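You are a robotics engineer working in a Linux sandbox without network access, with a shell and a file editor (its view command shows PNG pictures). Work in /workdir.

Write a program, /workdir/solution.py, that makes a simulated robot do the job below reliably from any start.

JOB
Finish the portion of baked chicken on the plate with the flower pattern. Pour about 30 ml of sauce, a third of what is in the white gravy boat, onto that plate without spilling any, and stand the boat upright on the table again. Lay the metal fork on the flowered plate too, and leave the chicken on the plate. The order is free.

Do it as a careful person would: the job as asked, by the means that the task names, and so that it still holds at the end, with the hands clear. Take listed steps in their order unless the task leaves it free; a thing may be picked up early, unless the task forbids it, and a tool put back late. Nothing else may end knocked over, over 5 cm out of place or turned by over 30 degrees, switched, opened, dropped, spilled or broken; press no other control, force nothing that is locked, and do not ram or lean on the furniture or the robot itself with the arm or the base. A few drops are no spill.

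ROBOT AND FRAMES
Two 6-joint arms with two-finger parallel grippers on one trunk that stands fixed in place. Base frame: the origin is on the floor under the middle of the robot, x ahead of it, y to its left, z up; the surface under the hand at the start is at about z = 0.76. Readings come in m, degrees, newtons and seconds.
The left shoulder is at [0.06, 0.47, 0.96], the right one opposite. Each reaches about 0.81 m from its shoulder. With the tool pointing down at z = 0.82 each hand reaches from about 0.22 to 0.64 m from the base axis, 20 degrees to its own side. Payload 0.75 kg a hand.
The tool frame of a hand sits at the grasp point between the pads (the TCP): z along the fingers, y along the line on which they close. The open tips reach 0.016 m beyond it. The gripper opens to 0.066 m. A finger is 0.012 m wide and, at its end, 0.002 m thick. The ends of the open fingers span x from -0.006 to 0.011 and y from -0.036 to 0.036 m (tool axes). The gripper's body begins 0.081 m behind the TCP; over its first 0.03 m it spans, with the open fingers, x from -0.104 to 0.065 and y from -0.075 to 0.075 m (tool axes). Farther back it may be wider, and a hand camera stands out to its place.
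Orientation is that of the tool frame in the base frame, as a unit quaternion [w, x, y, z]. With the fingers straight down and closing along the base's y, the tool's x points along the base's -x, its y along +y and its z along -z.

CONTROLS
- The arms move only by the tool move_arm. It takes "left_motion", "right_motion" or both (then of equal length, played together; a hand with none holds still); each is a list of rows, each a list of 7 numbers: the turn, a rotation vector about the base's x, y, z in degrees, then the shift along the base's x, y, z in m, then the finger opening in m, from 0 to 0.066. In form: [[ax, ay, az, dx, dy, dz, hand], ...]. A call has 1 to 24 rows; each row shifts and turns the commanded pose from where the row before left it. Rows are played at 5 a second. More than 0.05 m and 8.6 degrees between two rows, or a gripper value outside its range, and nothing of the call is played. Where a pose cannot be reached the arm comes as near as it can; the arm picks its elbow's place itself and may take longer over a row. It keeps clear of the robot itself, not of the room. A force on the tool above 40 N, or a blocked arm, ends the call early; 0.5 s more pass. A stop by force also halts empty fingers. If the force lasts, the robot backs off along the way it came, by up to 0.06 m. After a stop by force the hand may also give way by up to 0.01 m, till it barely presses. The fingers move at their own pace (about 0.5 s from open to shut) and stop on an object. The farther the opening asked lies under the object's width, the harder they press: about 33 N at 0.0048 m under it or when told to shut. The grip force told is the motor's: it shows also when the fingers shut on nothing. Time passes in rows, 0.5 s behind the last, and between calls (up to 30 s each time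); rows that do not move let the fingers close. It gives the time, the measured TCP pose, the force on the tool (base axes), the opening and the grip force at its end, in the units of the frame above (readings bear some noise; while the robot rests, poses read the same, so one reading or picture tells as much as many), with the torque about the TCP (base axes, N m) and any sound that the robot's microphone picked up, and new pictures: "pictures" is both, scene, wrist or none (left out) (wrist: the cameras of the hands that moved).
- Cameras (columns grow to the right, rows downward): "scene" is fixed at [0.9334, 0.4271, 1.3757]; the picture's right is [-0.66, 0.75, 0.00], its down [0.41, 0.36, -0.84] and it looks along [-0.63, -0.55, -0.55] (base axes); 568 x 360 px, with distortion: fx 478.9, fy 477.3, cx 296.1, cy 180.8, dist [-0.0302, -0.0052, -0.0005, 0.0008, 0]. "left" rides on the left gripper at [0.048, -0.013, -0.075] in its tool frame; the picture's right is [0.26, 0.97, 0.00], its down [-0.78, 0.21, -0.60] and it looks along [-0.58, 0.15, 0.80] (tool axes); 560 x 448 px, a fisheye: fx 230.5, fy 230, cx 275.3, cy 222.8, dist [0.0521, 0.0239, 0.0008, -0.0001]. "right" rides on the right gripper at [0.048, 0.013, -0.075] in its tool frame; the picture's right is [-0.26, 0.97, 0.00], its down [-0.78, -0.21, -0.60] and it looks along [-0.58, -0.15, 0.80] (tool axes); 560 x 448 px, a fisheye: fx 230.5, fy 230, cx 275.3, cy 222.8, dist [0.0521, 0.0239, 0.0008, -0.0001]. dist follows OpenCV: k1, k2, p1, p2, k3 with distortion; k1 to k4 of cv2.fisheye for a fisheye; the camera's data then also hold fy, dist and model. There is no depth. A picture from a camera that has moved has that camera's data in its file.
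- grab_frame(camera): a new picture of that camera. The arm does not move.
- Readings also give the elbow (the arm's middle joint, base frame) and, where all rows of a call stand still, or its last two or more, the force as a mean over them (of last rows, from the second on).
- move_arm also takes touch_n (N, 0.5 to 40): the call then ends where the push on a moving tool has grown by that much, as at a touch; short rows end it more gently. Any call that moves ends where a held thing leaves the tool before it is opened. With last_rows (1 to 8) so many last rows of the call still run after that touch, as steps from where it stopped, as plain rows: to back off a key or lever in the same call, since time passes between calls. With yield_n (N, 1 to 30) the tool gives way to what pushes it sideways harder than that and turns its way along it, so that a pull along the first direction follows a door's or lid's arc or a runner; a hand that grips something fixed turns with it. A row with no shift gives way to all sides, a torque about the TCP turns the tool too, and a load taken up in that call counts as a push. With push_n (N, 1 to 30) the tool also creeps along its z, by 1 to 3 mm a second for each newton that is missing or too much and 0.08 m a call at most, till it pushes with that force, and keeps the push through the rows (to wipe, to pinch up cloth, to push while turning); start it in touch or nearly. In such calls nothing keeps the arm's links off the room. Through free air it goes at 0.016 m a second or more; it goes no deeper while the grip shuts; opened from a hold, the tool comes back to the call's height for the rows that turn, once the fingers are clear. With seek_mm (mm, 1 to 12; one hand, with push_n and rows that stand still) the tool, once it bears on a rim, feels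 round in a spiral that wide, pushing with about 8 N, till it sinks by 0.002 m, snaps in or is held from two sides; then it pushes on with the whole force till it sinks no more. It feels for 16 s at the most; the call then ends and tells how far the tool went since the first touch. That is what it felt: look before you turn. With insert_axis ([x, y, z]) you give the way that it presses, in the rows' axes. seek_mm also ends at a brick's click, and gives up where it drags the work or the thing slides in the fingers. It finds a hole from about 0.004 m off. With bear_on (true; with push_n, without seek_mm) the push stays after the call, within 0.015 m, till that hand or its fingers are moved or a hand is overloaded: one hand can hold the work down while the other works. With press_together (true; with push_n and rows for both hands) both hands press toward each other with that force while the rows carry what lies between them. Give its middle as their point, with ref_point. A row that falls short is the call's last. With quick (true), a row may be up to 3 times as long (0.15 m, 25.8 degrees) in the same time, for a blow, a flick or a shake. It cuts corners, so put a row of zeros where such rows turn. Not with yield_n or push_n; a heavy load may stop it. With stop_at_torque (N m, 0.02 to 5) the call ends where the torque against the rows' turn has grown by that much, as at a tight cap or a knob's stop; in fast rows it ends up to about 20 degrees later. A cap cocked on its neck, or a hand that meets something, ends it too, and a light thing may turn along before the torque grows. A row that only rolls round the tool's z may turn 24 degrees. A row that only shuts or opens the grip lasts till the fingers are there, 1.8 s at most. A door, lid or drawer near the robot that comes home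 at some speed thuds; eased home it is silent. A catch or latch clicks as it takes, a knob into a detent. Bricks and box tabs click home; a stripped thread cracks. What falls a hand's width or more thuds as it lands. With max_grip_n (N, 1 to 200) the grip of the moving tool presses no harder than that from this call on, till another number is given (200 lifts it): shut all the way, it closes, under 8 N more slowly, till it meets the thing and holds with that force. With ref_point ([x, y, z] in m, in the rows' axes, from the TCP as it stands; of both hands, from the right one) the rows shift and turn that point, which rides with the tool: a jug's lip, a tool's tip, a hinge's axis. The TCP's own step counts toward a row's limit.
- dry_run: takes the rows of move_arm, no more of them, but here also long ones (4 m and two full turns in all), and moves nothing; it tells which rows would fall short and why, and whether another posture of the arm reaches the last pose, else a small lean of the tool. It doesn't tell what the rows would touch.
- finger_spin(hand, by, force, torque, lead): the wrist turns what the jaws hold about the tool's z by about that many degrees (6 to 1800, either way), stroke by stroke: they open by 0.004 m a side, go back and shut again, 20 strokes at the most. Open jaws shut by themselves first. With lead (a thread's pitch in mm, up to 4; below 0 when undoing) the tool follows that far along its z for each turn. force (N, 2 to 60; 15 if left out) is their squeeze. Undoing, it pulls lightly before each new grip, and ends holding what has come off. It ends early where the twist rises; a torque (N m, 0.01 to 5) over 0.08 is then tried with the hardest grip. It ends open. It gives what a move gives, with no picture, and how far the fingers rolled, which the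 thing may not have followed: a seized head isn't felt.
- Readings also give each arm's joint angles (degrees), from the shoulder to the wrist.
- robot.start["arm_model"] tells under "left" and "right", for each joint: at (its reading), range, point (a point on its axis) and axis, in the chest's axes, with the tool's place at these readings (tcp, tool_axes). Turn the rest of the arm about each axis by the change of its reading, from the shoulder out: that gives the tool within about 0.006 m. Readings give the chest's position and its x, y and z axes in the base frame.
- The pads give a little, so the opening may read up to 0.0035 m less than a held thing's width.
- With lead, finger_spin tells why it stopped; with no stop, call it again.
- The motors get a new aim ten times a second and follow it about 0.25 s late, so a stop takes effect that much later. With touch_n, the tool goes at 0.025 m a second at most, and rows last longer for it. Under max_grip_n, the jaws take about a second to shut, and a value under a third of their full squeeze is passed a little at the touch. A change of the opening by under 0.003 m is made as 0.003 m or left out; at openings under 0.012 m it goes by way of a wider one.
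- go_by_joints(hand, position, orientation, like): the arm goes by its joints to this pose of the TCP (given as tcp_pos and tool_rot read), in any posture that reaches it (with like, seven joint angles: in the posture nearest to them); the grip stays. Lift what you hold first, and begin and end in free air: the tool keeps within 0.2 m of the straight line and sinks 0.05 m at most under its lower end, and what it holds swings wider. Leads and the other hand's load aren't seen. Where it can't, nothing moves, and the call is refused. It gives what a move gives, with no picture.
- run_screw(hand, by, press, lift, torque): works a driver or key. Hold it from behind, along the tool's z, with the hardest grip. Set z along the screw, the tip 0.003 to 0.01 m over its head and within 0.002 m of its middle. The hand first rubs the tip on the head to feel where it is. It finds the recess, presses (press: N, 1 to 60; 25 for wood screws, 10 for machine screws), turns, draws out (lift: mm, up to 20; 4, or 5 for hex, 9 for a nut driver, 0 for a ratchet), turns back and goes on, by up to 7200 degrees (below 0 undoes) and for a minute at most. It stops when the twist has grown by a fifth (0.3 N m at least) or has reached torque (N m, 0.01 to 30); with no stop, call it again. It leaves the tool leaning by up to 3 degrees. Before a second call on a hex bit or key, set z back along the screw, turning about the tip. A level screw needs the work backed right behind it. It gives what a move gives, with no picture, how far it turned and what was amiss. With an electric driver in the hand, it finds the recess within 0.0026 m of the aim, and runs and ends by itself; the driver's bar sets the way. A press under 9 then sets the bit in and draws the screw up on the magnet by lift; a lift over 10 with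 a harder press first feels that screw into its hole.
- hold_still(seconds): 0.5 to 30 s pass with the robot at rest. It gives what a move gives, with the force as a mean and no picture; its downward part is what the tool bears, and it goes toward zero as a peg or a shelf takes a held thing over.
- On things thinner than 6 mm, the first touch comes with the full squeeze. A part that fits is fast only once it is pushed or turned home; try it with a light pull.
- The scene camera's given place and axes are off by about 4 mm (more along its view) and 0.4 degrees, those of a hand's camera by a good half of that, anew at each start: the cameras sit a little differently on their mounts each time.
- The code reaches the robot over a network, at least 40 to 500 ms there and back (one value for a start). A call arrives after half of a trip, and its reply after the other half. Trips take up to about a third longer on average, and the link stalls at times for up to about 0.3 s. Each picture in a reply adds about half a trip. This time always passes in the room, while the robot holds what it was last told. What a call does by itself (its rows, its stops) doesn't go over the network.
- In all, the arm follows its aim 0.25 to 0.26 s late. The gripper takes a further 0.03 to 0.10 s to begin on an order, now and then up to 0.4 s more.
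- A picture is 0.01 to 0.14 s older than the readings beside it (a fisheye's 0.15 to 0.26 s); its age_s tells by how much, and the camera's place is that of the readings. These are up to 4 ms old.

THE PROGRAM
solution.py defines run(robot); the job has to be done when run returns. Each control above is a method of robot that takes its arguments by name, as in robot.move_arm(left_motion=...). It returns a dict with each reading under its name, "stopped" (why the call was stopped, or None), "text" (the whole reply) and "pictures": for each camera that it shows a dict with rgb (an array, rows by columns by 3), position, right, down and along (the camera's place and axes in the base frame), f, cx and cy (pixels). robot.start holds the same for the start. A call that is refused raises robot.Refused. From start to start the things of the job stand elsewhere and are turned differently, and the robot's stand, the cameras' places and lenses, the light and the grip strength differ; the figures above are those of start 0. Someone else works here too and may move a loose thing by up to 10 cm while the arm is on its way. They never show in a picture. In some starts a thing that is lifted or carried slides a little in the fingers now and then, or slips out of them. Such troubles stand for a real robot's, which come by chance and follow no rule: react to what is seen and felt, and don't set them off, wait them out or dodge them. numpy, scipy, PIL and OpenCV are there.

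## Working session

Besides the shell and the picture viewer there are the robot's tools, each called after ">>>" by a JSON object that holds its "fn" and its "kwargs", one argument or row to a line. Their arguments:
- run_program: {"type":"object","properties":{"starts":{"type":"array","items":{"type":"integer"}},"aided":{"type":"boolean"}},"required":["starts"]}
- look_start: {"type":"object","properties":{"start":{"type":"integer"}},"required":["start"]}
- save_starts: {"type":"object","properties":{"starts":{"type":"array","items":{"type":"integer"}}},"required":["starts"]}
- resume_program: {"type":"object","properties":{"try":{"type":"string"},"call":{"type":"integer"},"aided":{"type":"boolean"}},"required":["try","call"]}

Start 0 reads:
t: 0.0
left_tcp_pos: [0.3217, 0.1489, 1.0491]
left_tool_rot: [-0.004, 0.001, 1.0, 0.005]
left_ft_force: [0.7, -0.9, 0.7]
left_wrist_torque: [0.0, 0.03, 0.01]
left_finger_gap: 0.066
left_grasp_force: 0.1
left_joint angles: [50.9, 11.2, 0.0, 77.6, 0.0, 91.9, 50.8]
left_elbow: [0.1339, 0.3789, 1.2429]
right_tcp_pos: [0.3718, -0.1915, 1.0158]
right_tool_rot: [-0.005, -0.001, 1.0, -0.004]
right_ft_force: [0.2, 0.4, -0.5]
right_wrist_torque: [0.0, -0.05, 0.04]
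right_finger_gap: 0.066
right_grasp_force: 0.2
right_joint angles: [41.7, 12.3, 0.0, 82.5, 0.1, 86.1, 41.6]
right_elbow: [0.1509, -0.389, 1.24]
chest position: [-0.0, 0.0, 0.9601]
chest axes: [[1.0, 0.0, 0.0], [0.0, 1.0, 0.0], [0.0, 0.0, 1.0]]
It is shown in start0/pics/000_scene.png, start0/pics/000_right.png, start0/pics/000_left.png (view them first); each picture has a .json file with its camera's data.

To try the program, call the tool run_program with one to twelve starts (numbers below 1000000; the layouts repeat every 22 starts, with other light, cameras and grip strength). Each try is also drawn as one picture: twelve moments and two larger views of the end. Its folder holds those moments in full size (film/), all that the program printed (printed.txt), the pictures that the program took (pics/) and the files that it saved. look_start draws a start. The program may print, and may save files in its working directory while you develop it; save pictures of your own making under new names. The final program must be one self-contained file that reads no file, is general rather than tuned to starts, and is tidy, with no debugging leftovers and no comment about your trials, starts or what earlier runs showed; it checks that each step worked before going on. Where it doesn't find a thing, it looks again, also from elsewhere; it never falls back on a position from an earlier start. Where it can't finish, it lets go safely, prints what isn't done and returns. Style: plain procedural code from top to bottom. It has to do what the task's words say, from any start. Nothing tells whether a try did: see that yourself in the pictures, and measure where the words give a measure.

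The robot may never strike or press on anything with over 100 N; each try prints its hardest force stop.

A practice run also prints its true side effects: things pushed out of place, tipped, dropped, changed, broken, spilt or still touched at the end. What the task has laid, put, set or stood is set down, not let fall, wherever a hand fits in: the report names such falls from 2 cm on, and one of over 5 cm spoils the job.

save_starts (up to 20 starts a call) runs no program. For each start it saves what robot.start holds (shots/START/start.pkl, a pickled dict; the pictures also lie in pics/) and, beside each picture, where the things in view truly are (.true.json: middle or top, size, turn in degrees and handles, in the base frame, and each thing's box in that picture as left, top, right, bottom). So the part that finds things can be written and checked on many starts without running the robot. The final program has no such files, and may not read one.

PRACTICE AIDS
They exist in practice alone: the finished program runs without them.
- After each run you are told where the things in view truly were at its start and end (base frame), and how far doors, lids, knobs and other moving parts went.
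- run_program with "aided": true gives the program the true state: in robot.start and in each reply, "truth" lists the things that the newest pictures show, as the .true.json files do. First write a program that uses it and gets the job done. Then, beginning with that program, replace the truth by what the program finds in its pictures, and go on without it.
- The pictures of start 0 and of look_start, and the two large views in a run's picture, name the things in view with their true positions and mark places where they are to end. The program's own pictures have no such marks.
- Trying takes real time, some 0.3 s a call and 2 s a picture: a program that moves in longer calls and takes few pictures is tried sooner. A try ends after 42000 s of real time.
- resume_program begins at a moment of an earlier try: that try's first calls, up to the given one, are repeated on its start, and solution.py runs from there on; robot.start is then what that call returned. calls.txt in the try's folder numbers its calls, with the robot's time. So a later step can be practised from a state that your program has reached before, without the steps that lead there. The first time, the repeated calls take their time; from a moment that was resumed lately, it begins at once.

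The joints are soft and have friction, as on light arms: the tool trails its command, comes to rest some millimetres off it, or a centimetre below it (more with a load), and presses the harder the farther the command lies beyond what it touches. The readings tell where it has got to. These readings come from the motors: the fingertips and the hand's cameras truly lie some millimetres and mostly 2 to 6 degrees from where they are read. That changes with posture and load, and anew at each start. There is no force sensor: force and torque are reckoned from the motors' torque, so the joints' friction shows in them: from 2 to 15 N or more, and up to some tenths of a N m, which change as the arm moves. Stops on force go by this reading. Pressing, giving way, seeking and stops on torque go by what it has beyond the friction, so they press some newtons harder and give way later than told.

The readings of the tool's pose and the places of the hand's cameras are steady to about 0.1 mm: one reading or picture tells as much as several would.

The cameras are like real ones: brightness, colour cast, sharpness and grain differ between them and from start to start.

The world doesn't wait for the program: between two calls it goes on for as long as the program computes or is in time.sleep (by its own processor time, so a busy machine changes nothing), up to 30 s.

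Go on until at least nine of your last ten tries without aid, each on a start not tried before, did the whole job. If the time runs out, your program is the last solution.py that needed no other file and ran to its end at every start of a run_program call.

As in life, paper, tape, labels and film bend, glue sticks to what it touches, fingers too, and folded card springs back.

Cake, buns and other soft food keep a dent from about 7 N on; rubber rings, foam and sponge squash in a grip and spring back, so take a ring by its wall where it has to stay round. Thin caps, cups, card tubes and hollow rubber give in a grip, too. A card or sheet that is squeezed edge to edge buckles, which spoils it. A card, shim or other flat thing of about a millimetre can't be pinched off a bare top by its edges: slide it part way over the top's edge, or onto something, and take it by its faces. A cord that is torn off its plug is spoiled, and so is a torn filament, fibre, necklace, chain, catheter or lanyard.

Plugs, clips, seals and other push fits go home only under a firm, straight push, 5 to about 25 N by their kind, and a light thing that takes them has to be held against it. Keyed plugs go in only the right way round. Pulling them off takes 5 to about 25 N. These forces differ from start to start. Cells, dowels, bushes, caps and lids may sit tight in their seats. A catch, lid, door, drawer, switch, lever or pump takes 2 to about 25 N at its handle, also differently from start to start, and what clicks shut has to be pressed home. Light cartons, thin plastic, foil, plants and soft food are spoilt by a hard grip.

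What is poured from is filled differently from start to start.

```bash
cd /workdir; ls -laR . | head -50; cat start0/pics/*.json; nproc; free -g; python3 -c "import cv2, numpy, scipy; print(cv2.__version__, numpy.__version__, scipy.__version__)"; python3 --version
```

```text
.:
total 16
drwxr-xr-x  4 agent agent 4096 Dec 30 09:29 .
drwxr-xr-x 22 root  root  4096 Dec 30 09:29 ..
drwxr-xr-x  2 agent agent 4096 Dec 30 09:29 pics
drwxr-xr-x  3 agent agent 4096 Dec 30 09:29 start0

./pics:
total 8
drwxr-xr-x 2 agent agent 4096 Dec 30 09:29 .
drwxr-xr-x 4 agent agent 4096 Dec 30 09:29 ..

./start0:
total 12
drwxr-xr-x 3 agent agent 4096 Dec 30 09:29 .
drwxr-xr-x 4 agent agent 4096 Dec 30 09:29 ..
drwxr-xr-x 2 agent agent 4096 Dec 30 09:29 pics

./start0/pics:
total 1084
drwxr-xr-x 2 agent agent   4096 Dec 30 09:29 .
drwxr-xr-x 3 agent agent   4096 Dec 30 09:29 ..
-rw-r--r-- 1 agent agent    272 Jan  1  1970 000_left.json
-rw-r--r-- 1 agent agent 396246 Jan  1  1970 000_left.png
-rw-r--r-- 1 agent agent    275 Jan  1  1970 000_right.json
-rw-r--r-- 1 agent agent 382054 Jan  1  1970 000_right.png
-rw-r--r-- 1 agent agent    278 Jan  1  1970 000_scene.json
-rw-r--r-- 1 agent agent 304814 Jan  1  1970 000_scene.png
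{"position": [0.274, 0.1363, 1.1246], "right": [-0.2554, 0.9668, 0.0108], "down": [0.7794, 0.1992, 0.594], "along": [0.5721, 0.1601, -0.8044], "f": 230.5, "cx": 275.3, "cy": 222.8, "fy": 230.0, "dist": [0.0521, 0.0239, 0.0008, -0.0001], "model": "fisheye", "age_s": 0.215}{"position": [0.3243, -0.178, 1.0917], "right": [0.2543, 0.9671, -0.0118], "down": [0.7823, -0.1986, 0.5904], "along": [0.5686, -0.1595, -0.807], "f": 230.5, "cx": 275.3, "cy": 222.8, "fy": 230.0, "dist": [0.0521, 0.0239, 0.0008, -0.0001], "model": "fisheye", "age_s": 0.237}{"position": [0.9334, 0.4271, 1.3757], "right": [-0.6558, 0.7549, 0.0], "down": [0.4125, 0.3583, -0.8375], "along": [-0.6323, -0.5493, -0.5464], "f": 478.9, "cx": 296.1, "cy": 180.8, "fy": 477.3, "dist": [-0.0302, -0.0052, -0.0005, 0.0008, 0], "model": "radial", "age_s": 0.049}2
               total        used        free      shared  buff/cache   available
Mem:               3           0           3           0           0           3
Swap:              0           0           0
4.12.0 2.3.5 1.16.1
Python 3.13.15
```

View /workdir/start0/pics/000_scene.png

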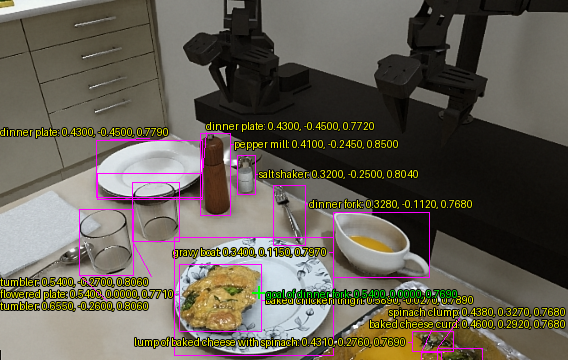

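View /workdir/start0/pics/000_right.png

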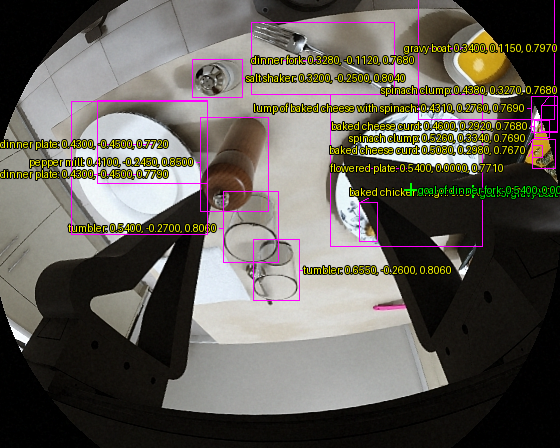

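View /workdir/start0/pics/000_left.png

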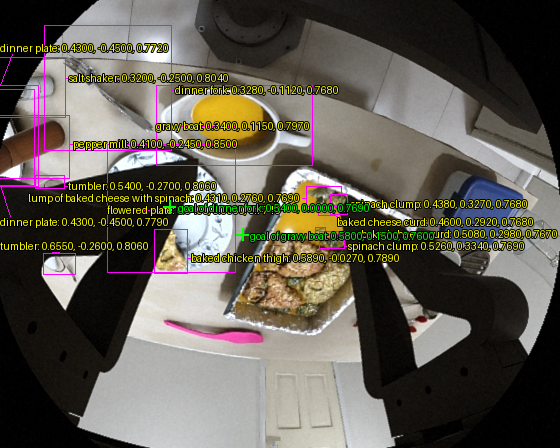

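>>> {"fn": "save_starts", "kwargs": {
  "starts": [0,1,2,3,4,5,6,7,8,9,10,11,12,13,14,15,16,17,18,19]
}}

```text
shots/0: start.pkl, pics/000_scene.true.json, pics/000_right.true.json, pics/000_left.true.json
shots/1: start.pkl, pics/000_scene.true.json, pics/000_right.true.json, pics/000_left.true.json
shots/2: start.pkl, pics/000_scene.true.json, pics/000_right.true.json, pics/000_left.true.json
shots/3: start.pkl, pics/000_scene.true.json, pics/000_right.true.json, pics/000_left.true.json
shots/4: start.pkl, pics/000_scene.true.json, pics/000_right.true.json, pics/000_left.true.json
shots/5: start.pkl, pics/000_scene.true.json, pics/000_right.true.json, pics/000_left.true.json
shots/6: start.pkl, pics/000_scene.true.json, pics/000_right.true.json, pics/000_left.true.json
shots/7: start.pkl, pics/000_scene.true.json, pics/000_right.true.json, pics/000_left.true.json
shots/8: start.pkl, pics/000_scene.true.json, pics/000_right.true.json, pics/000_left.true.json
shots/9: start.pkl, pics/000_scene.true.json, pics/000_right.true.json, pics/000_left.true.json
shots/10: start.pkl, pics/000_scene.true.json, pics/000_right.true.json, pics/000_left.true.json
shots/11: start.pkl, pics/000_scene.true.json, pics/000_right.true.json, pics/000_left.true.json
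shots/12: start.pkl, pics/000_scene.true.json, pics/000_right.true.json, pics/000_left.true.json
shots/13: start.pkl, pics/000_scene.true.json, pics/000_right.true.json, pics/000_left.true.json
shots/14: start.pkl, pics/000_scene.true.json, pics/000_right.true.json, pics/000_left.true.json
shots/15: start.pkl, pics/000_scene.true.json, pics/000_right.true.json, pics/000_left.true.json
shots/16: start.pkl, pics/000_scene.true.json, pics/000_right.true.json, pics/000_left.true.json
shots/17: start.pkl, pics/000_scene.true.json, pics/000_right.true.json, pics/000_left.true.json
shots/18: start.pkl, pics/000_scene.true.json, pics/000_right.true.json, pics/000_left.true.json
shots/19: start.pkl, pics/000_scene.true.json, pics/000_right.true.json, pics/000_left.true.json
```

```bash
cd /workdir; ls shots shots/0 shots/0/pics; cat shots/0/pics/*scene*.true.json
```

```text
shots:
0
1
10
11
12
13
14
15
16
17
18
19
2
3
4
5
6
7
8
9

shots/0:
pics
start.pkl

shots/0/pics:
000_left.json
000_left.png
000_left.true.json
000_right.json
000_right.png
000_right.true.json
000_scene.json
000_scene.png
000_scene.true.json
{"time_s": 0.0, "things": [{"name": "gravy boat", "centre": [0.34, 0.115, 0.797], "size": [0.2, 0.093, 0.075], "yaw": 90.0, "tilt": 0, "foot_top_z": [0.76, 0.835], "handles": [[0.34, 0.211, 0.809]], "box": [333, 212, 429, 277]}, {"name": "flowered plate", "centre": [0.54, 0.0, 0.771], "size": [0.268, 0.268, 0.023], "yaw": 90.0, "tilt": 0, "foot_top_z": [0.76, 0.783], "box": [174, 237, 333, 355]}, {"name": "table", "top": [0.58, 0.15, 0.76], "size": [1.44, 0.56], "yaw": 90.0}, {"name": "dinner fork", "centre": [0.328, -0.112, 0.768], "size": [0.198, 0.028, 0.015], "yaw": -123.0, "tilt": 3, "foot_top_z": [0.759, 0.776], "box": [273, 185, 305, 245]}, {"name": "pepper mill",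 "centre": [0.41, -0.245, 0.85], "size": [0.056, 0.056, 0.18], "yaw": 90.0, "tilt": 0, "foot_top_z": [0.76, 0.94], "box": [200, 133, 230, 215]}, {"name": "salt shaker", "centre": [0.32, -0.25, 0.804], "size": [0.042, 0.042, 0.088], "yaw": 90.0, "tilt": 0, "foot_top_z": [0.76, 0.848], "box": [237, 155, 255, 194]}, {"name": "tumbler", "centre": [0.54, -0.27, 0.806], "size": [0.08, 0.078, 0.092], "yaw": 90.0, "tilt": 0, "foot_top_z": [0.76, 0.852], "box": [132, 182, 179, 241]}, {"name": "lump of baked cheese with spinach", "centre": [0.431, 0.276, 0.769], "corners": [[0.412, 0.287, 0.768], [0.435, 0.247, 0.77], [0.453, 0.275, 0.767], [0.415, 0.3, 0.768]], "top_z": 0.777, "box": [412, 331, 453, 351]}, {"name": "baked cheese curd", "centre": [0.46, 0.292, 0.768], "corners": [[0.45, 0.287, 0.766], [0.462, 0.277, 0.768], [0.469, 0.292, 0.764], [0.458, 0.305, 0.766]], "top_z": 0.773, "box": [421, 352, 441, 365]}, {"name": "spinach clump", "centre": [0.438, 0.327, 0.768], "corners": [[0.418, 0.326, 0.767], [0.437, 0.295, 0.766], [0.46, 0.318, 0.77], [0.43, 0.358, 0.764]], "top_z": 0.775, "box": [437, 348, 482, 369]}, {"name": "baked chicken thigh", "centre": [0.589, -0.027, 0.789], "corners": [[0.51, -0.045, 0.777], [0.563, -0.09, 0.782], [0.664, -0.014, 0.794], [0.632, 0.049, 0.798]], "top_z": 0.812, "box": [179, 264, 261, 331]}, {"name": "dinner plate", "centre": [0.43, -0.45, 0.779], "size": [0.25, 0.246, 0.025], "yaw": 90.0, "tilt": 0, "foot_top_z": [0.766, 0.791], "box": [96, 140, 202, 197]}, {"name": "dinner plate", "centre": [0.43, -0.45, 0.772], "size": [0.25, 0.246, 0.025], "yaw": 90.0, "tilt": 0, "foot_top_z": [0.76, 0.785], "box": [97, 173, 202, 199]}, {"name": "tumbler", "centre": [0.655, -0.26, 0.806], "size": [0.08, 0.078, 0.092], "yaw": 90.0, "tilt": 0, "foot_top_z":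 [0.76, 0.852], "box": [79, 209, 133, 275]}, {"name": "baked cheese curd", "centre": [0.508, 0.298, 0.767], "corners": [[0.499, 0.302, 0.768], [0.507, 0.288, 0.765], [0.517, 0.29, 0.766], [0.509, 0.309, 0.766]], "top_z": 0.773}, {"name": "spinach clump", "centre": [0.526, 0.334, 0.769], "corners": [[0.504, 0.342, 0.767], [0.531, 0.305, 0.77], [0.541, 0.336, 0.77], [0.531, 0.356, 0.77]], "top_z": 0.775}]}
```

>>> {"fn": "save_starts", "kwargs": {
  "starts": [20,21,22,23,24,25,26,27,28,29,30,31,32,33,34,35,36,37,38,39]
}}

```text
shots/20: start.pkl, pics/000_scene.true.json, pics/000_right.true.json, pics/000_left.true.json
shots/21: start.pkl, pics/000_scene.true.json, pics/000_right.true.json, pics/000_left.true.json
shots/22: start.pkl, pics/000_scene.true.json, pics/000_right.true.json, pics/000_left.true.json
shots/23: start.pkl, pics/000_scene.true.json, pics/000_right.true.json, pics/000_left.true.json
shots/24: start.pkl, pics/000_scene.true.json, pics/000_right.true.json, pics/000_left.true.json
shots/25: start.pkl, pics/000_scene.true.json, pics/000_right.true.json, pics/000_left.true.json
shots/26: start.pkl, pics/000_scene.true.json, pics/000_right.true.json, pics/000_left.true.json
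shots/27: start.pkl, pics/000_scene.true.json, pics/000_right.true.json, pics/000_left.true.json
shots/28: start.pkl, pics/000_scene.true.json, pics/000_right.true.json, pics/000_left.true.json
shots/29: start.pkl, pics/000_scene.true.json, pics/000_right.true.json, pics/000_left.true.json
shots/30: start.pkl, pics/000_scene.true.json, pics/000_right.true.json, pics/000_left.true.json
shots/31: start.pkl, pics/000_scene.true.json, pics/000_right.true.json, pics/000_left.true.json
shots/32: start.pkl, pics/000_scene.true.json, pics/000_right.true.json, pics/000_left.true.json
shots/33: start.pkl, pics/000_scene.true.json, pics/000_right.true.json, pics/000_left.true.json
shots/34: start.pkl, pics/000_scene.true.json, pics/000_right.true.json, pics/000_left.true.json
shots/35: start.pkl, pics/000_scene.true.json, pics/000_right.true.json, pics/000_left.true.json
shots/36: start.pkl, pics/000_scene.true.json, pics/000_right.true.json, pics/000_left.true.json
shots/37: start.pkl, pics/000_scene.true.json, pics/000_right.true.json, pics/000_left.true.json
shots/38: start.pkl, pics/000_scene.true.json, pics/000_right.true.json, pics/000_left.true.json
shots/39: start.pkl, pics/000_scene.true.json, pics/000_right.true.json, pics/000_left.true.json
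```

```bash
cd /workdir; cat > tab.py <<'E'
import json,pickle,numpy as np
for s in range(40):
    try: st=pickle.load(open(f'shots/{s}/start.pkl','rb'))
    except Exception as e: print(s,e); continue
    T={}
    for c in ['scene','left','right']:
        for t in json.load(open(f'shots/{s}/pics/000_{c}.true.json'))['things']:
            T.setdefault(t['name'],t)
    g=T['gravy boat'];p=T['flowered plate'];f=T.get('dinner fork',{});c=T['baked chicken thigh'];tb=T['table']
    print(s,'boat',g['centre'],g['yaw'],g['size'],g.get('handles'),'| plate',p['centre'],p['size'][0],'| fork',f.get('centre'),f.get('yaw'),'| ch',c['centre'],'| tab',tb['top'],tb['yaw'])
st=pickle.load(open('shots/0/start.pkl','rb'))
for k,v in st.items():
    if k!='pictures': print(k,v)
print({k:v for k,v in st['pictures']['scene'].items() if k!='rgb'})
E
python3 tab.py
```

```text
0 boat [0.34, 0.115, 0.797] 90.0 [0.2, 0.093, 0.075] [[0.34, 0.211, 0.809]] | plate [0.54, 0.0, 0.771] 0.268 | fork [0.328, -0.112, 0.768] -123.0 | ch [0.589, -0.027, 0.789] | tab [0.58, 0.15, 0.76] 90.0
1 boat [0.34, 0.165, 0.797] 90.0 [0.2, 0.093, 0.075] [[0.34, 0.261, 0.809]] | plate [0.54, 0.05, 0.771] 0.268 | fork [0.346, -0.065, 0.768] -89.0 | ch [0.589, 0.023, 0.789] | tab [0.58, 0.2, 0.76] 90.0
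2 boat [0.34, 0.165, 0.797] 90.0 [0.2, 0.093, 0.075] [[0.34, 0.261, 0.809]] | plate [0.54, 0.05, 0.771] 0.268 | fork [0.355, -0.054, 0.768] 92.0 | ch [0.589, 0.023, 0.789] | tab [0.58, 0.2, 0.76] 90.0
3 boat [0.34, 0.215, 0.797] 90.0 [0.2, 0.093, 0.075] [[0.34, 0.311, 0.809]] | plate [0.54, 0.1, 0.771] 0.268 | fork [0.389, -0.087, 0.768] 180.0 | ch [0.582, 0.371, 0.776] | tab [0.58, 0.25, 0.76] 90.0
4 boat [0.313, 0.163, 0.797] -89.0 [0.2, 0.093, 0.075] [[0.314, 0.067, 0.809]] | plate [0.54, 0.05, 0.771] 0.268 | fork [0.4, -0.12, 0.768] -180.0 | ch [0.589, 0.024, 0.789] | tab [0.58, 0.2, 0.76] 90.0
5 boat [0.39, 0.165, 0.797] 90.0 [0.2, 0.093, 0.075] [[0.39, 0.261, 0.809]] | plate [0.59, 0.05, 0.771] 0.268 | fork [0.408, -0.121, 0.767] -2.0 | ch [0.639, 0.024, 0.789] | tab [0.63, 0.2, 0.76] 90.0
6 boat [0.39, 0.165, 0.797] 90.0 [0.2, 0.093, 0.075] [[0.39, 0.261, 0.809]] | plate [0.59, 0.05, 0.771] 0.268 | fork [0.397, -0.119, 0.766] 0.0 | ch [0.639, 0.023, 0.789] | tab [0.63, 0.2, 0.76] 90.0
7 boat [0.34, 0.115, 0.797] 90.0 [0.2, 0.093, 0.075] [[0.34, 0.211, 0.809]] | plate [0.54, 0.0, 0.771] 0.268 | fork [0.307, -0.098, 0.768] -108.0 | ch [0.589, -0.027, 0.789] | tab [0.58, 0.15, 0.76] 90.0
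8 boat [0.34, 0.065, 0.797] 90.0 [0.2, 0.093, 0.075] [[0.34, 0.161, 0.809]] | plate [0.54, -0.05, 0.771] 0.268 | fork [0.487, -0.221, 0.768] 179.0 | ch [0.582, 0.221, 0.776] | tab [0.58, 0.1, 0.76] 90.0
9 boat [0.39, 0.165, 0.797] 90.0 [0.2, 0.093, 0.075] [[0.39, 0.261, 0.809]] | plate [0.59, 0.05, 0.771] 0.268 | fork [0.424, -0.119, 0.768] -175.0 | ch [0.632, 0.321, 0.776] | tab [0.63, 0.2, 0.76] 90.0
10 boat [0.34, 0.165, 0.797] 90.0 [0.2, 0.093, 0.075] [[0.34, 0.261, 0.809]] | plate [0.54, 0.05, 0.771] 0.268 | fork [0.403, -0.131, 0.768] -177.0 | ch [0.589, 0.023, 0.789] | tab [0.58, 0.2, 0.76] 90.0
11 boat [0.34, 0.165, 0.797] 90.0 [0.2, 0.093, 0.075] [[0.34, 0.261, 0.809]] | plate [0.54, 0.05, 0.771] 0.268 | fork [0.409, -0.131, 0.768] 177.0 | ch [0.589, 0.023, 0.789] | tab [0.58, 0.2, 0.76] 90.0
12 boat [0.344, 0.053, 0.797] -91.0 [0.2, 0.093, 0.075] [[0.343, -0.043, 0.809]] | plate [0.54, 0.05, 0.771] 0.268 | fork [0.397, -0.123, 0.768] 179.0 | ch [0.589, 0.023, 0.789] | tab [0.58, 0.2, 0.76] 90.0
13 boat [0.39, 0.165, 0.797] 90.0 [0.2, 0.093, 0.075] [[0.39, 0.261, 0.809]] | plate [0.59, 0.05, 0.771] 0.268 | fork [0.373, -0.044, 0.768] 124.0 | ch [0.639, 0.023, 0.789] | tab [0.63, 0.2, 0.76] 90.0
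14 boat [0.34, 0.115, 0.797] 90.0 [0.2, 0.093, 0.075] [[0.34, 0.211, 0.809]] | plate [0.54, 0.0, 0.771] 0.268 | fork [0.398, -0.178, 0.768] -4.0 | ch [0.589, -0.027, 0.789] | tab [0.58, 0.15, 0.76] 90.0
15 boat [0.34, 0.265, 0.797] 90.0 [0.2, 0.093, 0.075] [[0.34, 0.361, 0.809]] | plate [0.54, 0.15, 0.771] 0.268 | fork [0.37, -0.026, 0.768] -176.0 | ch [0.589, 0.124, 0.789] | tab [0.58, 0.3, 0.76] 90.0
16 boat [0.34, 0.215, 0.797] 90.0 [0.2, 0.093, 0.075] [[0.34, 0.311, 0.809]] | plate [0.54, 0.1, 0.771] 0.268 | fork [0.441, -0.067, 0.768] 178.0 | ch [0.582, 0.371, 0.776] | tab [0.58, 0.25, 0.76] 90.0
17 boat [0.34, 0.165, 0.797] 90.0 [0.2, 0.093, 0.075] [[0.34, 0.261, 0.809]] | plate [0.54, 0.05, 0.771] 0.268 | fork [0.416, -0.118, 0.768] 3.0 | ch [0.582, 0.321, 0.776] | tab [0.58, 0.2, 0.76] 90.0
18 boat [0.39, 0.165, 0.797] 90.0 [0.2, 0.093, 0.075] [[0.39, 0.261, 0.809]] | plate [0.59, 0.05, 0.771] 0.268 | fork [0.459, -0.126, 0.768] -176.0 | ch [0.632, 0.321, 0.776] | tab [0.63, 0.2, 0.76] 90.0
19 boat [0.34, 0.115, 0.797] 90.0 [0.2, 0.093, 0.075] [[0.34, 0.211, 0.809]] | plate [0.54, 0.0, 0.771] 0.268 | fork [0.361, -0.105, 0.768] 91.0 | ch [0.582, 0.271, 0.776] | tab [0.58, 0.15, 0.76] 90.0
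20 boat [0.34, 0.115, 0.797] 90.0 [0.2, 0.093, 0.075] [[0.34, 0.211, 0.809]] | plate [0.54, 0.0, 0.771] 0.268 | fork [0.426, -0.182, 0.768] -4.0 | ch [0.589, -0.027, 0.789] | tab [0.58, 0.15, 0.76] 90.0
21 boat [0.34, 0.165, 0.797] 90.0 [0.2, 0.093, 0.075] [[0.34, 0.261, 0.809]] | plate [0.54, 0.05, 0.771] 0.268 | fork [0.356, -0.124, 0.767] 3.0 | ch [0.589, 0.023, 0.789] | tab [0.58, 0.2, 0.76] 90.0
22 boat [0.34, 0.115, 0.797] 90.0 [0.2, 0.093, 0.075] [[0.34, 0.211, 0.809]] | plate [0.54, 0.0, 0.771] 0.268 | fork [0.328, -0.112, 0.768] -123.0 | ch [0.589, -0.026, 0.789] | tab [0.58, 0.15, 0.76] 90.0
23 boat [0.34, 0.165, 0.797] 90.0 [0.2, 0.093, 0.075] [[0.34, 0.261, 0.809]] | plate [0.54, 0.05, 0.771] 0.268 | fork [0.346, -0.065, 0.768] -89.0 | ch [0.582, 0.321, 0.776] | tab [0.58, 0.2, 0.76] 90.0
24 boat [0.34, 0.165, 0.797] 90.0 [0.2, 0.093, 0.075] [[0.34, 0.261, 0.809]] | plate [0.54, 0.05, 0.771] 0.268 | fork [0.355, -0.054, 0.768] 92.0 | ch [0.589, 0.023, 0.789] | tab [0.58, 0.2, 0.76] 90.0
25 boat [0.34, 0.215, 0.797] 90.0 [0.2, 0.093, 0.075] [[0.34, 0.311, 0.809]] | plate [0.54, 0.1, 0.771] 0.268 | fork [0.389, -0.087, 0.768] 180.0 | ch [0.582, 0.371, 0.776] | tab [0.58, 0.25, 0.76] 90.0
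26 boat [0.313, 0.163, 0.797] -89.0 [0.2, 0.093, 0.075] [[0.314, 0.067, 0.809]] | plate [0.54, 0.05, 0.771] 0.268 | fork [0.4, -0.12, 0.768] -180.0 | ch [0.582, 0.321, 0.776] | tab [0.58, 0.2, 0.76] 90.0
27 boat [0.39, 0.165, 0.797] 90.0 [0.2, 0.093, 0.075] [[0.39, 0.261, 0.809]] | plate [0.59, 0.05, 0.771] 0.268 | fork [0.408, -0.121, 0.767] -2.0 | ch [0.639, 0.024, 0.789] | tab [0.63, 0.2, 0.76] 90.0
28 boat [0.39, 0.165, 0.797] 90.0 [0.2, 0.093, 0.075] [[0.39, 0.261, 0.809]] | plate [0.59, 0.05, 0.771] 0.268 | fork [0.397, -0.119, 0.766] 0.0 | ch [0.632, 0.321, 0.776] | tab [0.63, 0.2, 0.76] 90.0
29 boat [0.34, 0.115, 0.797] 90.0 [0.2, 0.093, 0.075] [[0.34, 0.211, 0.809]] | plate [0.54, 0.0, 0.771] 0.268 | fork [0.307, -0.098, 0.768] -108.0 | ch [0.589, -0.027, 0.789] | tab [0.58, 0.15, 0.76] 90.0
30 boat [0.34, 0.065, 0.797] 90.0 [0.2, 0.093, 0.075] [[0.34, 0.161, 0.809]] | plate [0.54, -0.05, 0.771] 0.268 | fork [0.487, -0.221, 0.768] 179.0 | ch [0.582, 0.221, 0.776] | tab [0.58, 0.1, 0.76] 90.0
31 boat [0.39, 0.165, 0.797] 90.0 [0.2, 0.093, 0.075] [[0.39, 0.261, 0.809]] | plate [0.59, 0.05, 0.771] 0.268 | fork [0.424, -0.119, 0.768] -175.0 | ch [0.639, 0.023, 0.789] | tab [0.63, 0.2, 0.76] 90.0
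32 boat [0.34, 0.165, 0.797] 90.0 [0.2, 0.093, 0.075] [[0.34, 0.261, 0.809]] | plate [0.54, 0.05, 0.771] 0.268 | fork [0.403, -0.131, 0.768] -177.0 | ch [0.582, 0.321, 0.776] | tab [0.58, 0.2, 0.76] 90.0
33 boat [0.34, 0.165, 0.797] 90.0 [0.2, 0.093, 0.075] [[0.34, 0.261, 0.809]] | plate [0.54, 0.05, 0.771] 0.268 | fork [0.409, -0.131, 0.768] 177.0 | ch [0.589, 0.023, 0.789] | tab [0.58, 0.2, 0.76] 90.0
34 boat [0.344, 0.053, 0.797] -91.0 [0.2, 0.093, 0.075] [[0.343, -0.043, 0.809]] | plate [0.54, 0.05, 0.771] 0.268 | fork [0.397, -0.123, 0.768] 179.0 | ch [0.582, 0.321, 0.776] | tab [0.58, 0.2, 0.76] 90.0
35 boat [0.39, 0.165, 0.797] 90.0 [0.2, 0.093, 0.075] [[0.39, 0.261, 0.809]] | plate [0.59, 0.05, 0.771] 0.268 | fork [0.373, -0.044, 0.768] 124.0 | ch [0.639, 0.023, 0.789] | tab [0.63, 0.2, 0.76] 90.0
36 boat [0.34, 0.115, 0.797] 90.0 [0.2, 0.093, 0.075] [[0.34, 0.211, 0.809]] | plate [0.54, 0.0, 0.771] 0.268 | fork [0.398, -0.177, 0.768] -4.0 | ch [0.582, 0.271, 0.776] | tab [0.58, 0.15, 0.76] 90.0
37 boat [0.34, 0.265, 0.797] 90.0 [0.2, 0.093, 0.075] [[0.34, 0.361, 0.809]] | plate [0.54, 0.15, 0.771] 0.268 | fork [0.37, -0.026, 0.768] -176.0 | ch [0.582, 0.421, 0.776] | tab [0.58, 0.3, 0.76] 90.0
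38 boat [0.34, 0.215, 0.797] 90.0 [0.2, 0.093, 0.075] [[0.34, 0.311, 0.809]] | plate [0.54, 0.1, 0.771] 0.268 | fork [0.441, -0.066, 0.768] 178.0 | ch [0.582, 0.371, 0.776] | tab [0.58, 0.25, 0.76] 90.0
39 boat [0.34, 0.165, 0.797] 90.0 [0.2, 0.093, 0.075] [[0.34, 0.261, 0.809]] | plate [0.54, 0.05, 0.771] 0.268 | fork [0.416, -0.119, 0.768] 3.0 | ch [0.589, 0.023, 0.789] | tab [0.58, 0.2, 0.76] 90.0
stopped None
text t: 0.0
left_tcp_pos: [0.3217, 0.1489, 1.0491]
left_tool_rot: [-0.004, 0.001, 1.0, 0.005]
left_ft_force: [0.7, -0.9, 0.7]
left_wrist_torque: [0.0, 0.03, 0.01]
left_finger_gap: 0.066
left_grasp_force: 0.1
left_joint angles: [50.9, 11.2, 0.0, 77.6, 0.0, 91.9, 50.8]
left_elbow: [0.1339, 0.3789, 1.2429]
right_tcp_pos: [0.3718, -0.1915, 1.0158]
right_tool_rot: [-0.005, -0.001, 1.0, -0.004]
right_ft_force: [0.2, 0.4, -0.5]
right_wrist_torque: [0.0, -0.05, 0.04]
right_finger_gap: 0.066
right_grasp_force: 0.2
right_joint angles: [41.7, 12.3, 0.0, 82.5, 0.1, 86.1, 41.6]
right_elbow: [0.1509, -0.389, 1.24]
chest position: [-0.0, 0.0, 0.9601]
chest axes: [[1.0, 0.0, 0.0], [0.0, 1.0, 0.0], [0.0, 0.0, 1.0]]
t 0.0
left_tcp_pos [0.3217, 0.1489, 1.0491]
left_tool_rot [-0.004, 0.001, 1.0, 0.005]
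left_ft_force [0.7, -0.9, 0.7]
left_wrist_torque [0.0, 0.03, 0.01]
left_finger_gap 0.066
left_grasp_force 0.1
left_joint angles [50.9, 11.2, 0.0, 77.6, 0.0, 91.9, 50.8]
left_elbow [0.1339, 0.3789, 1.2429]
right_tcp_pos [0.3718, -0.1915, 1.0158]
right_tool_rot [-0.005, -0.001, 1.0, -0.004]
right_ft_force [0.2, 0.4, -0.5]
right_wrist_torque [0.0, -0.05, 0.04]
right_finger_gap 0.066
right_grasp_force 0.2
right_joint angles [41.7, 12.3, 0.0, 82.5, 0.1, 86.1, 41.6]
right_elbow [0.1509, -0.389, 1.24]
chest position [-0.0, 0.0, 0.9601]
chest axes [[1.0, 0.0, 0.0], [0.0, 1.0, 0.0], [0.0, 0.0, 1.0]]
arm_model {'left': {'at': [50.86, 11.21, 0.0, 77.62, -0.04, 91.9, 50.75], 'range': [[-175.0, 175.0], [-104.0, 70.0], [0.0, 0.0], [2.0, 178.0], [-175.0, 175.0], [-105.0, 126.0], [-175.0, 175.0]], 'point': [[0.06, 0.47, -0.048], [0.06, 0.47, 0.0], [0.06, 0.47, 0.0], [0.1337, 0.3794, 0.2827], [0.2599, 0.2243, 0.2868], [0.323, 0.1468, 0.2888], [0.3222, 0.1479, 0.1841]], 'axis': [[0.0, 0.0, -1.0], [0.7756, 0.6312, 0.0], [0.0, 0.0, 0.0], [0.7756, 0.6312, 0.0], [-0.6311, 0.7755, -0.0204], [0.7756, 0.6312, 0.0006], [0.0076, -0.0103, 0.9999]], 'slides': [False, False, False, False, False, False, False], 'tcp': [0.3216, 0.1489, 0.0891], 'tool_axes': [[-1.0, 0.0011, 0.0068], [0.0012, 0.9999, 0.0103], [-0.0068, 0.0103, -0.9999]]}, 'right': {'at': [41.75, 12.27, 0.0, 82.51, 0.06, 86.07, 41.62], 'range': [[-175.0, 175.0], [-104.0, 70.0], [0.0, 0.0], [2.0, 178.0], [-175.0, 175.0], [-105.0, 126.0], [-175.0, 175.0]], 'point': [[0.06, -0.47, -0.048], [0.06, -0.47, 0.0], [0.06, -0.47, 0.0], [0.151, -0.3888, 0.2805], [0.2997, -0.2561, 0.2638], [0.374, -0.1897, 0.2555], [0.3728, -0.1907, 0.1508]], 'axis': [[0.0, 0.0, 1.0], [-0.6659, 0.7461, 0.0], [0.0, 0.0, 0.0], [-0.6659, 0.7461, 0.0], [0.7435, 0.6635, -0.0832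], [-0.6658, 0.7461, 0.0011], [-0.0117, -0.0089, -0.9999]], 'slides': [False, False, False, False, False, False, False], 'tcp': [0.3718, -0.1915, 0.0558], 'tool_axes': [[-0.9999, -0.0013, 0.0109], [-0.0014, 1.0, -0.0089], [-0.0109, -0.0089, -0.9999]]}}
{'position': array([0.9334, 0.4271, 1.3757]), 'right': array([-0.6558,  0.7549,  0.    ]), 'down': array([ 0.4125,  0.3583, -0.8375]), 'along': array([-0.6323, -0.5493, -0.5464]), 'f': 478.9, 'cx': 296.1, 'cy': 180.8, 'fy': 477.3, 'dist': array([-0.0302, -0.0052, -0.0005,  0.0008,  0.    ]), 'model': 'radial', 'age_s': 0.049}
```

```bash
cd /workdir; mkdir -p v; cat > mont.py <<'E'
import sys,cv2,numpy as np
def mont(files,cols,out,scale=1.0,labels=None):
    ims=[]
    for i,f in enumerate(files):
        im=cv2.imread(f) if isinstance(f,str) else f.copy()
        if scale!=1: im=cv2.resize(im,None,fx=scale,fy=scale,interpolation=cv2.INTER_AREA if scale<1 else cv2.INTER_CUBIC)
        lab=labels[i] if labels else (f if isinstance(f,str) else str(i))
        cv2.putText(im,str(lab)[-40:],(3,14),0,0.45,(0,255,255),1)
        ims.append(im)
    h=max(i.shape[0] for i in ims);w=max(i.shape[1] for i in ims)
    rows=(len(ims)+cols-1)//cols
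    M=np.zeros((rows*h,cols*w,3),np.uint8)
    for k,im in enumerate(ims):
        r,c=divmod(k,cols);M[r*h:r*h+im.shape[0],c*w:c*w+im.shape[1]]=im
    cv2.imwrite(out,M)
if __name__=='__main__':
    mont(sys.argv[4:],int(sys.argv[2]),sys.argv[1],float(sys.argv[3]))
E
python3 mont.py v/a.png 3 1 shots/{0..11}/pics/000_scene.png; python3 mont.py v/b.png 3 1 shots/{12..23}/pics/000_scene.png
```

```text
(no output)
```

View /workdir/v/a.png

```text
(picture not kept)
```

View /workdir/v/b.png

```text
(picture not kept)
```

```bash
cd /workdir; python3 mont.py v/a.png 3 1 shots/{0,3,4,7,12,15}/pics/000_left.png shots/{0,4,12}/pics/000_right.png; python3 - <<'E'
import cv2
from mont import mont
import json
ims=[]
for s in [0,1,2,3,15,20,19,12]:
    im=cv2.imread(f'shots/{s}/pics/000_scene.png')
    t=[t for t in json.load(open(f'shots/{s}/pics/000_scene.true.json'))['things'] if t['name']=='gravy boat'][0]
    l,u,r,d=t['box'];cx,cy=(l+r)//2,(u+d)//2
    ims.append(cv2.resize(cv2.getRectSubPix(im,(130,120),(cx,cy)),None,fx=3.3,fy=3.3,interpolation=cv2.INTER_CUBIC))
mont(ims,4,'v/b.png')
E
```

```text
(no output)
```

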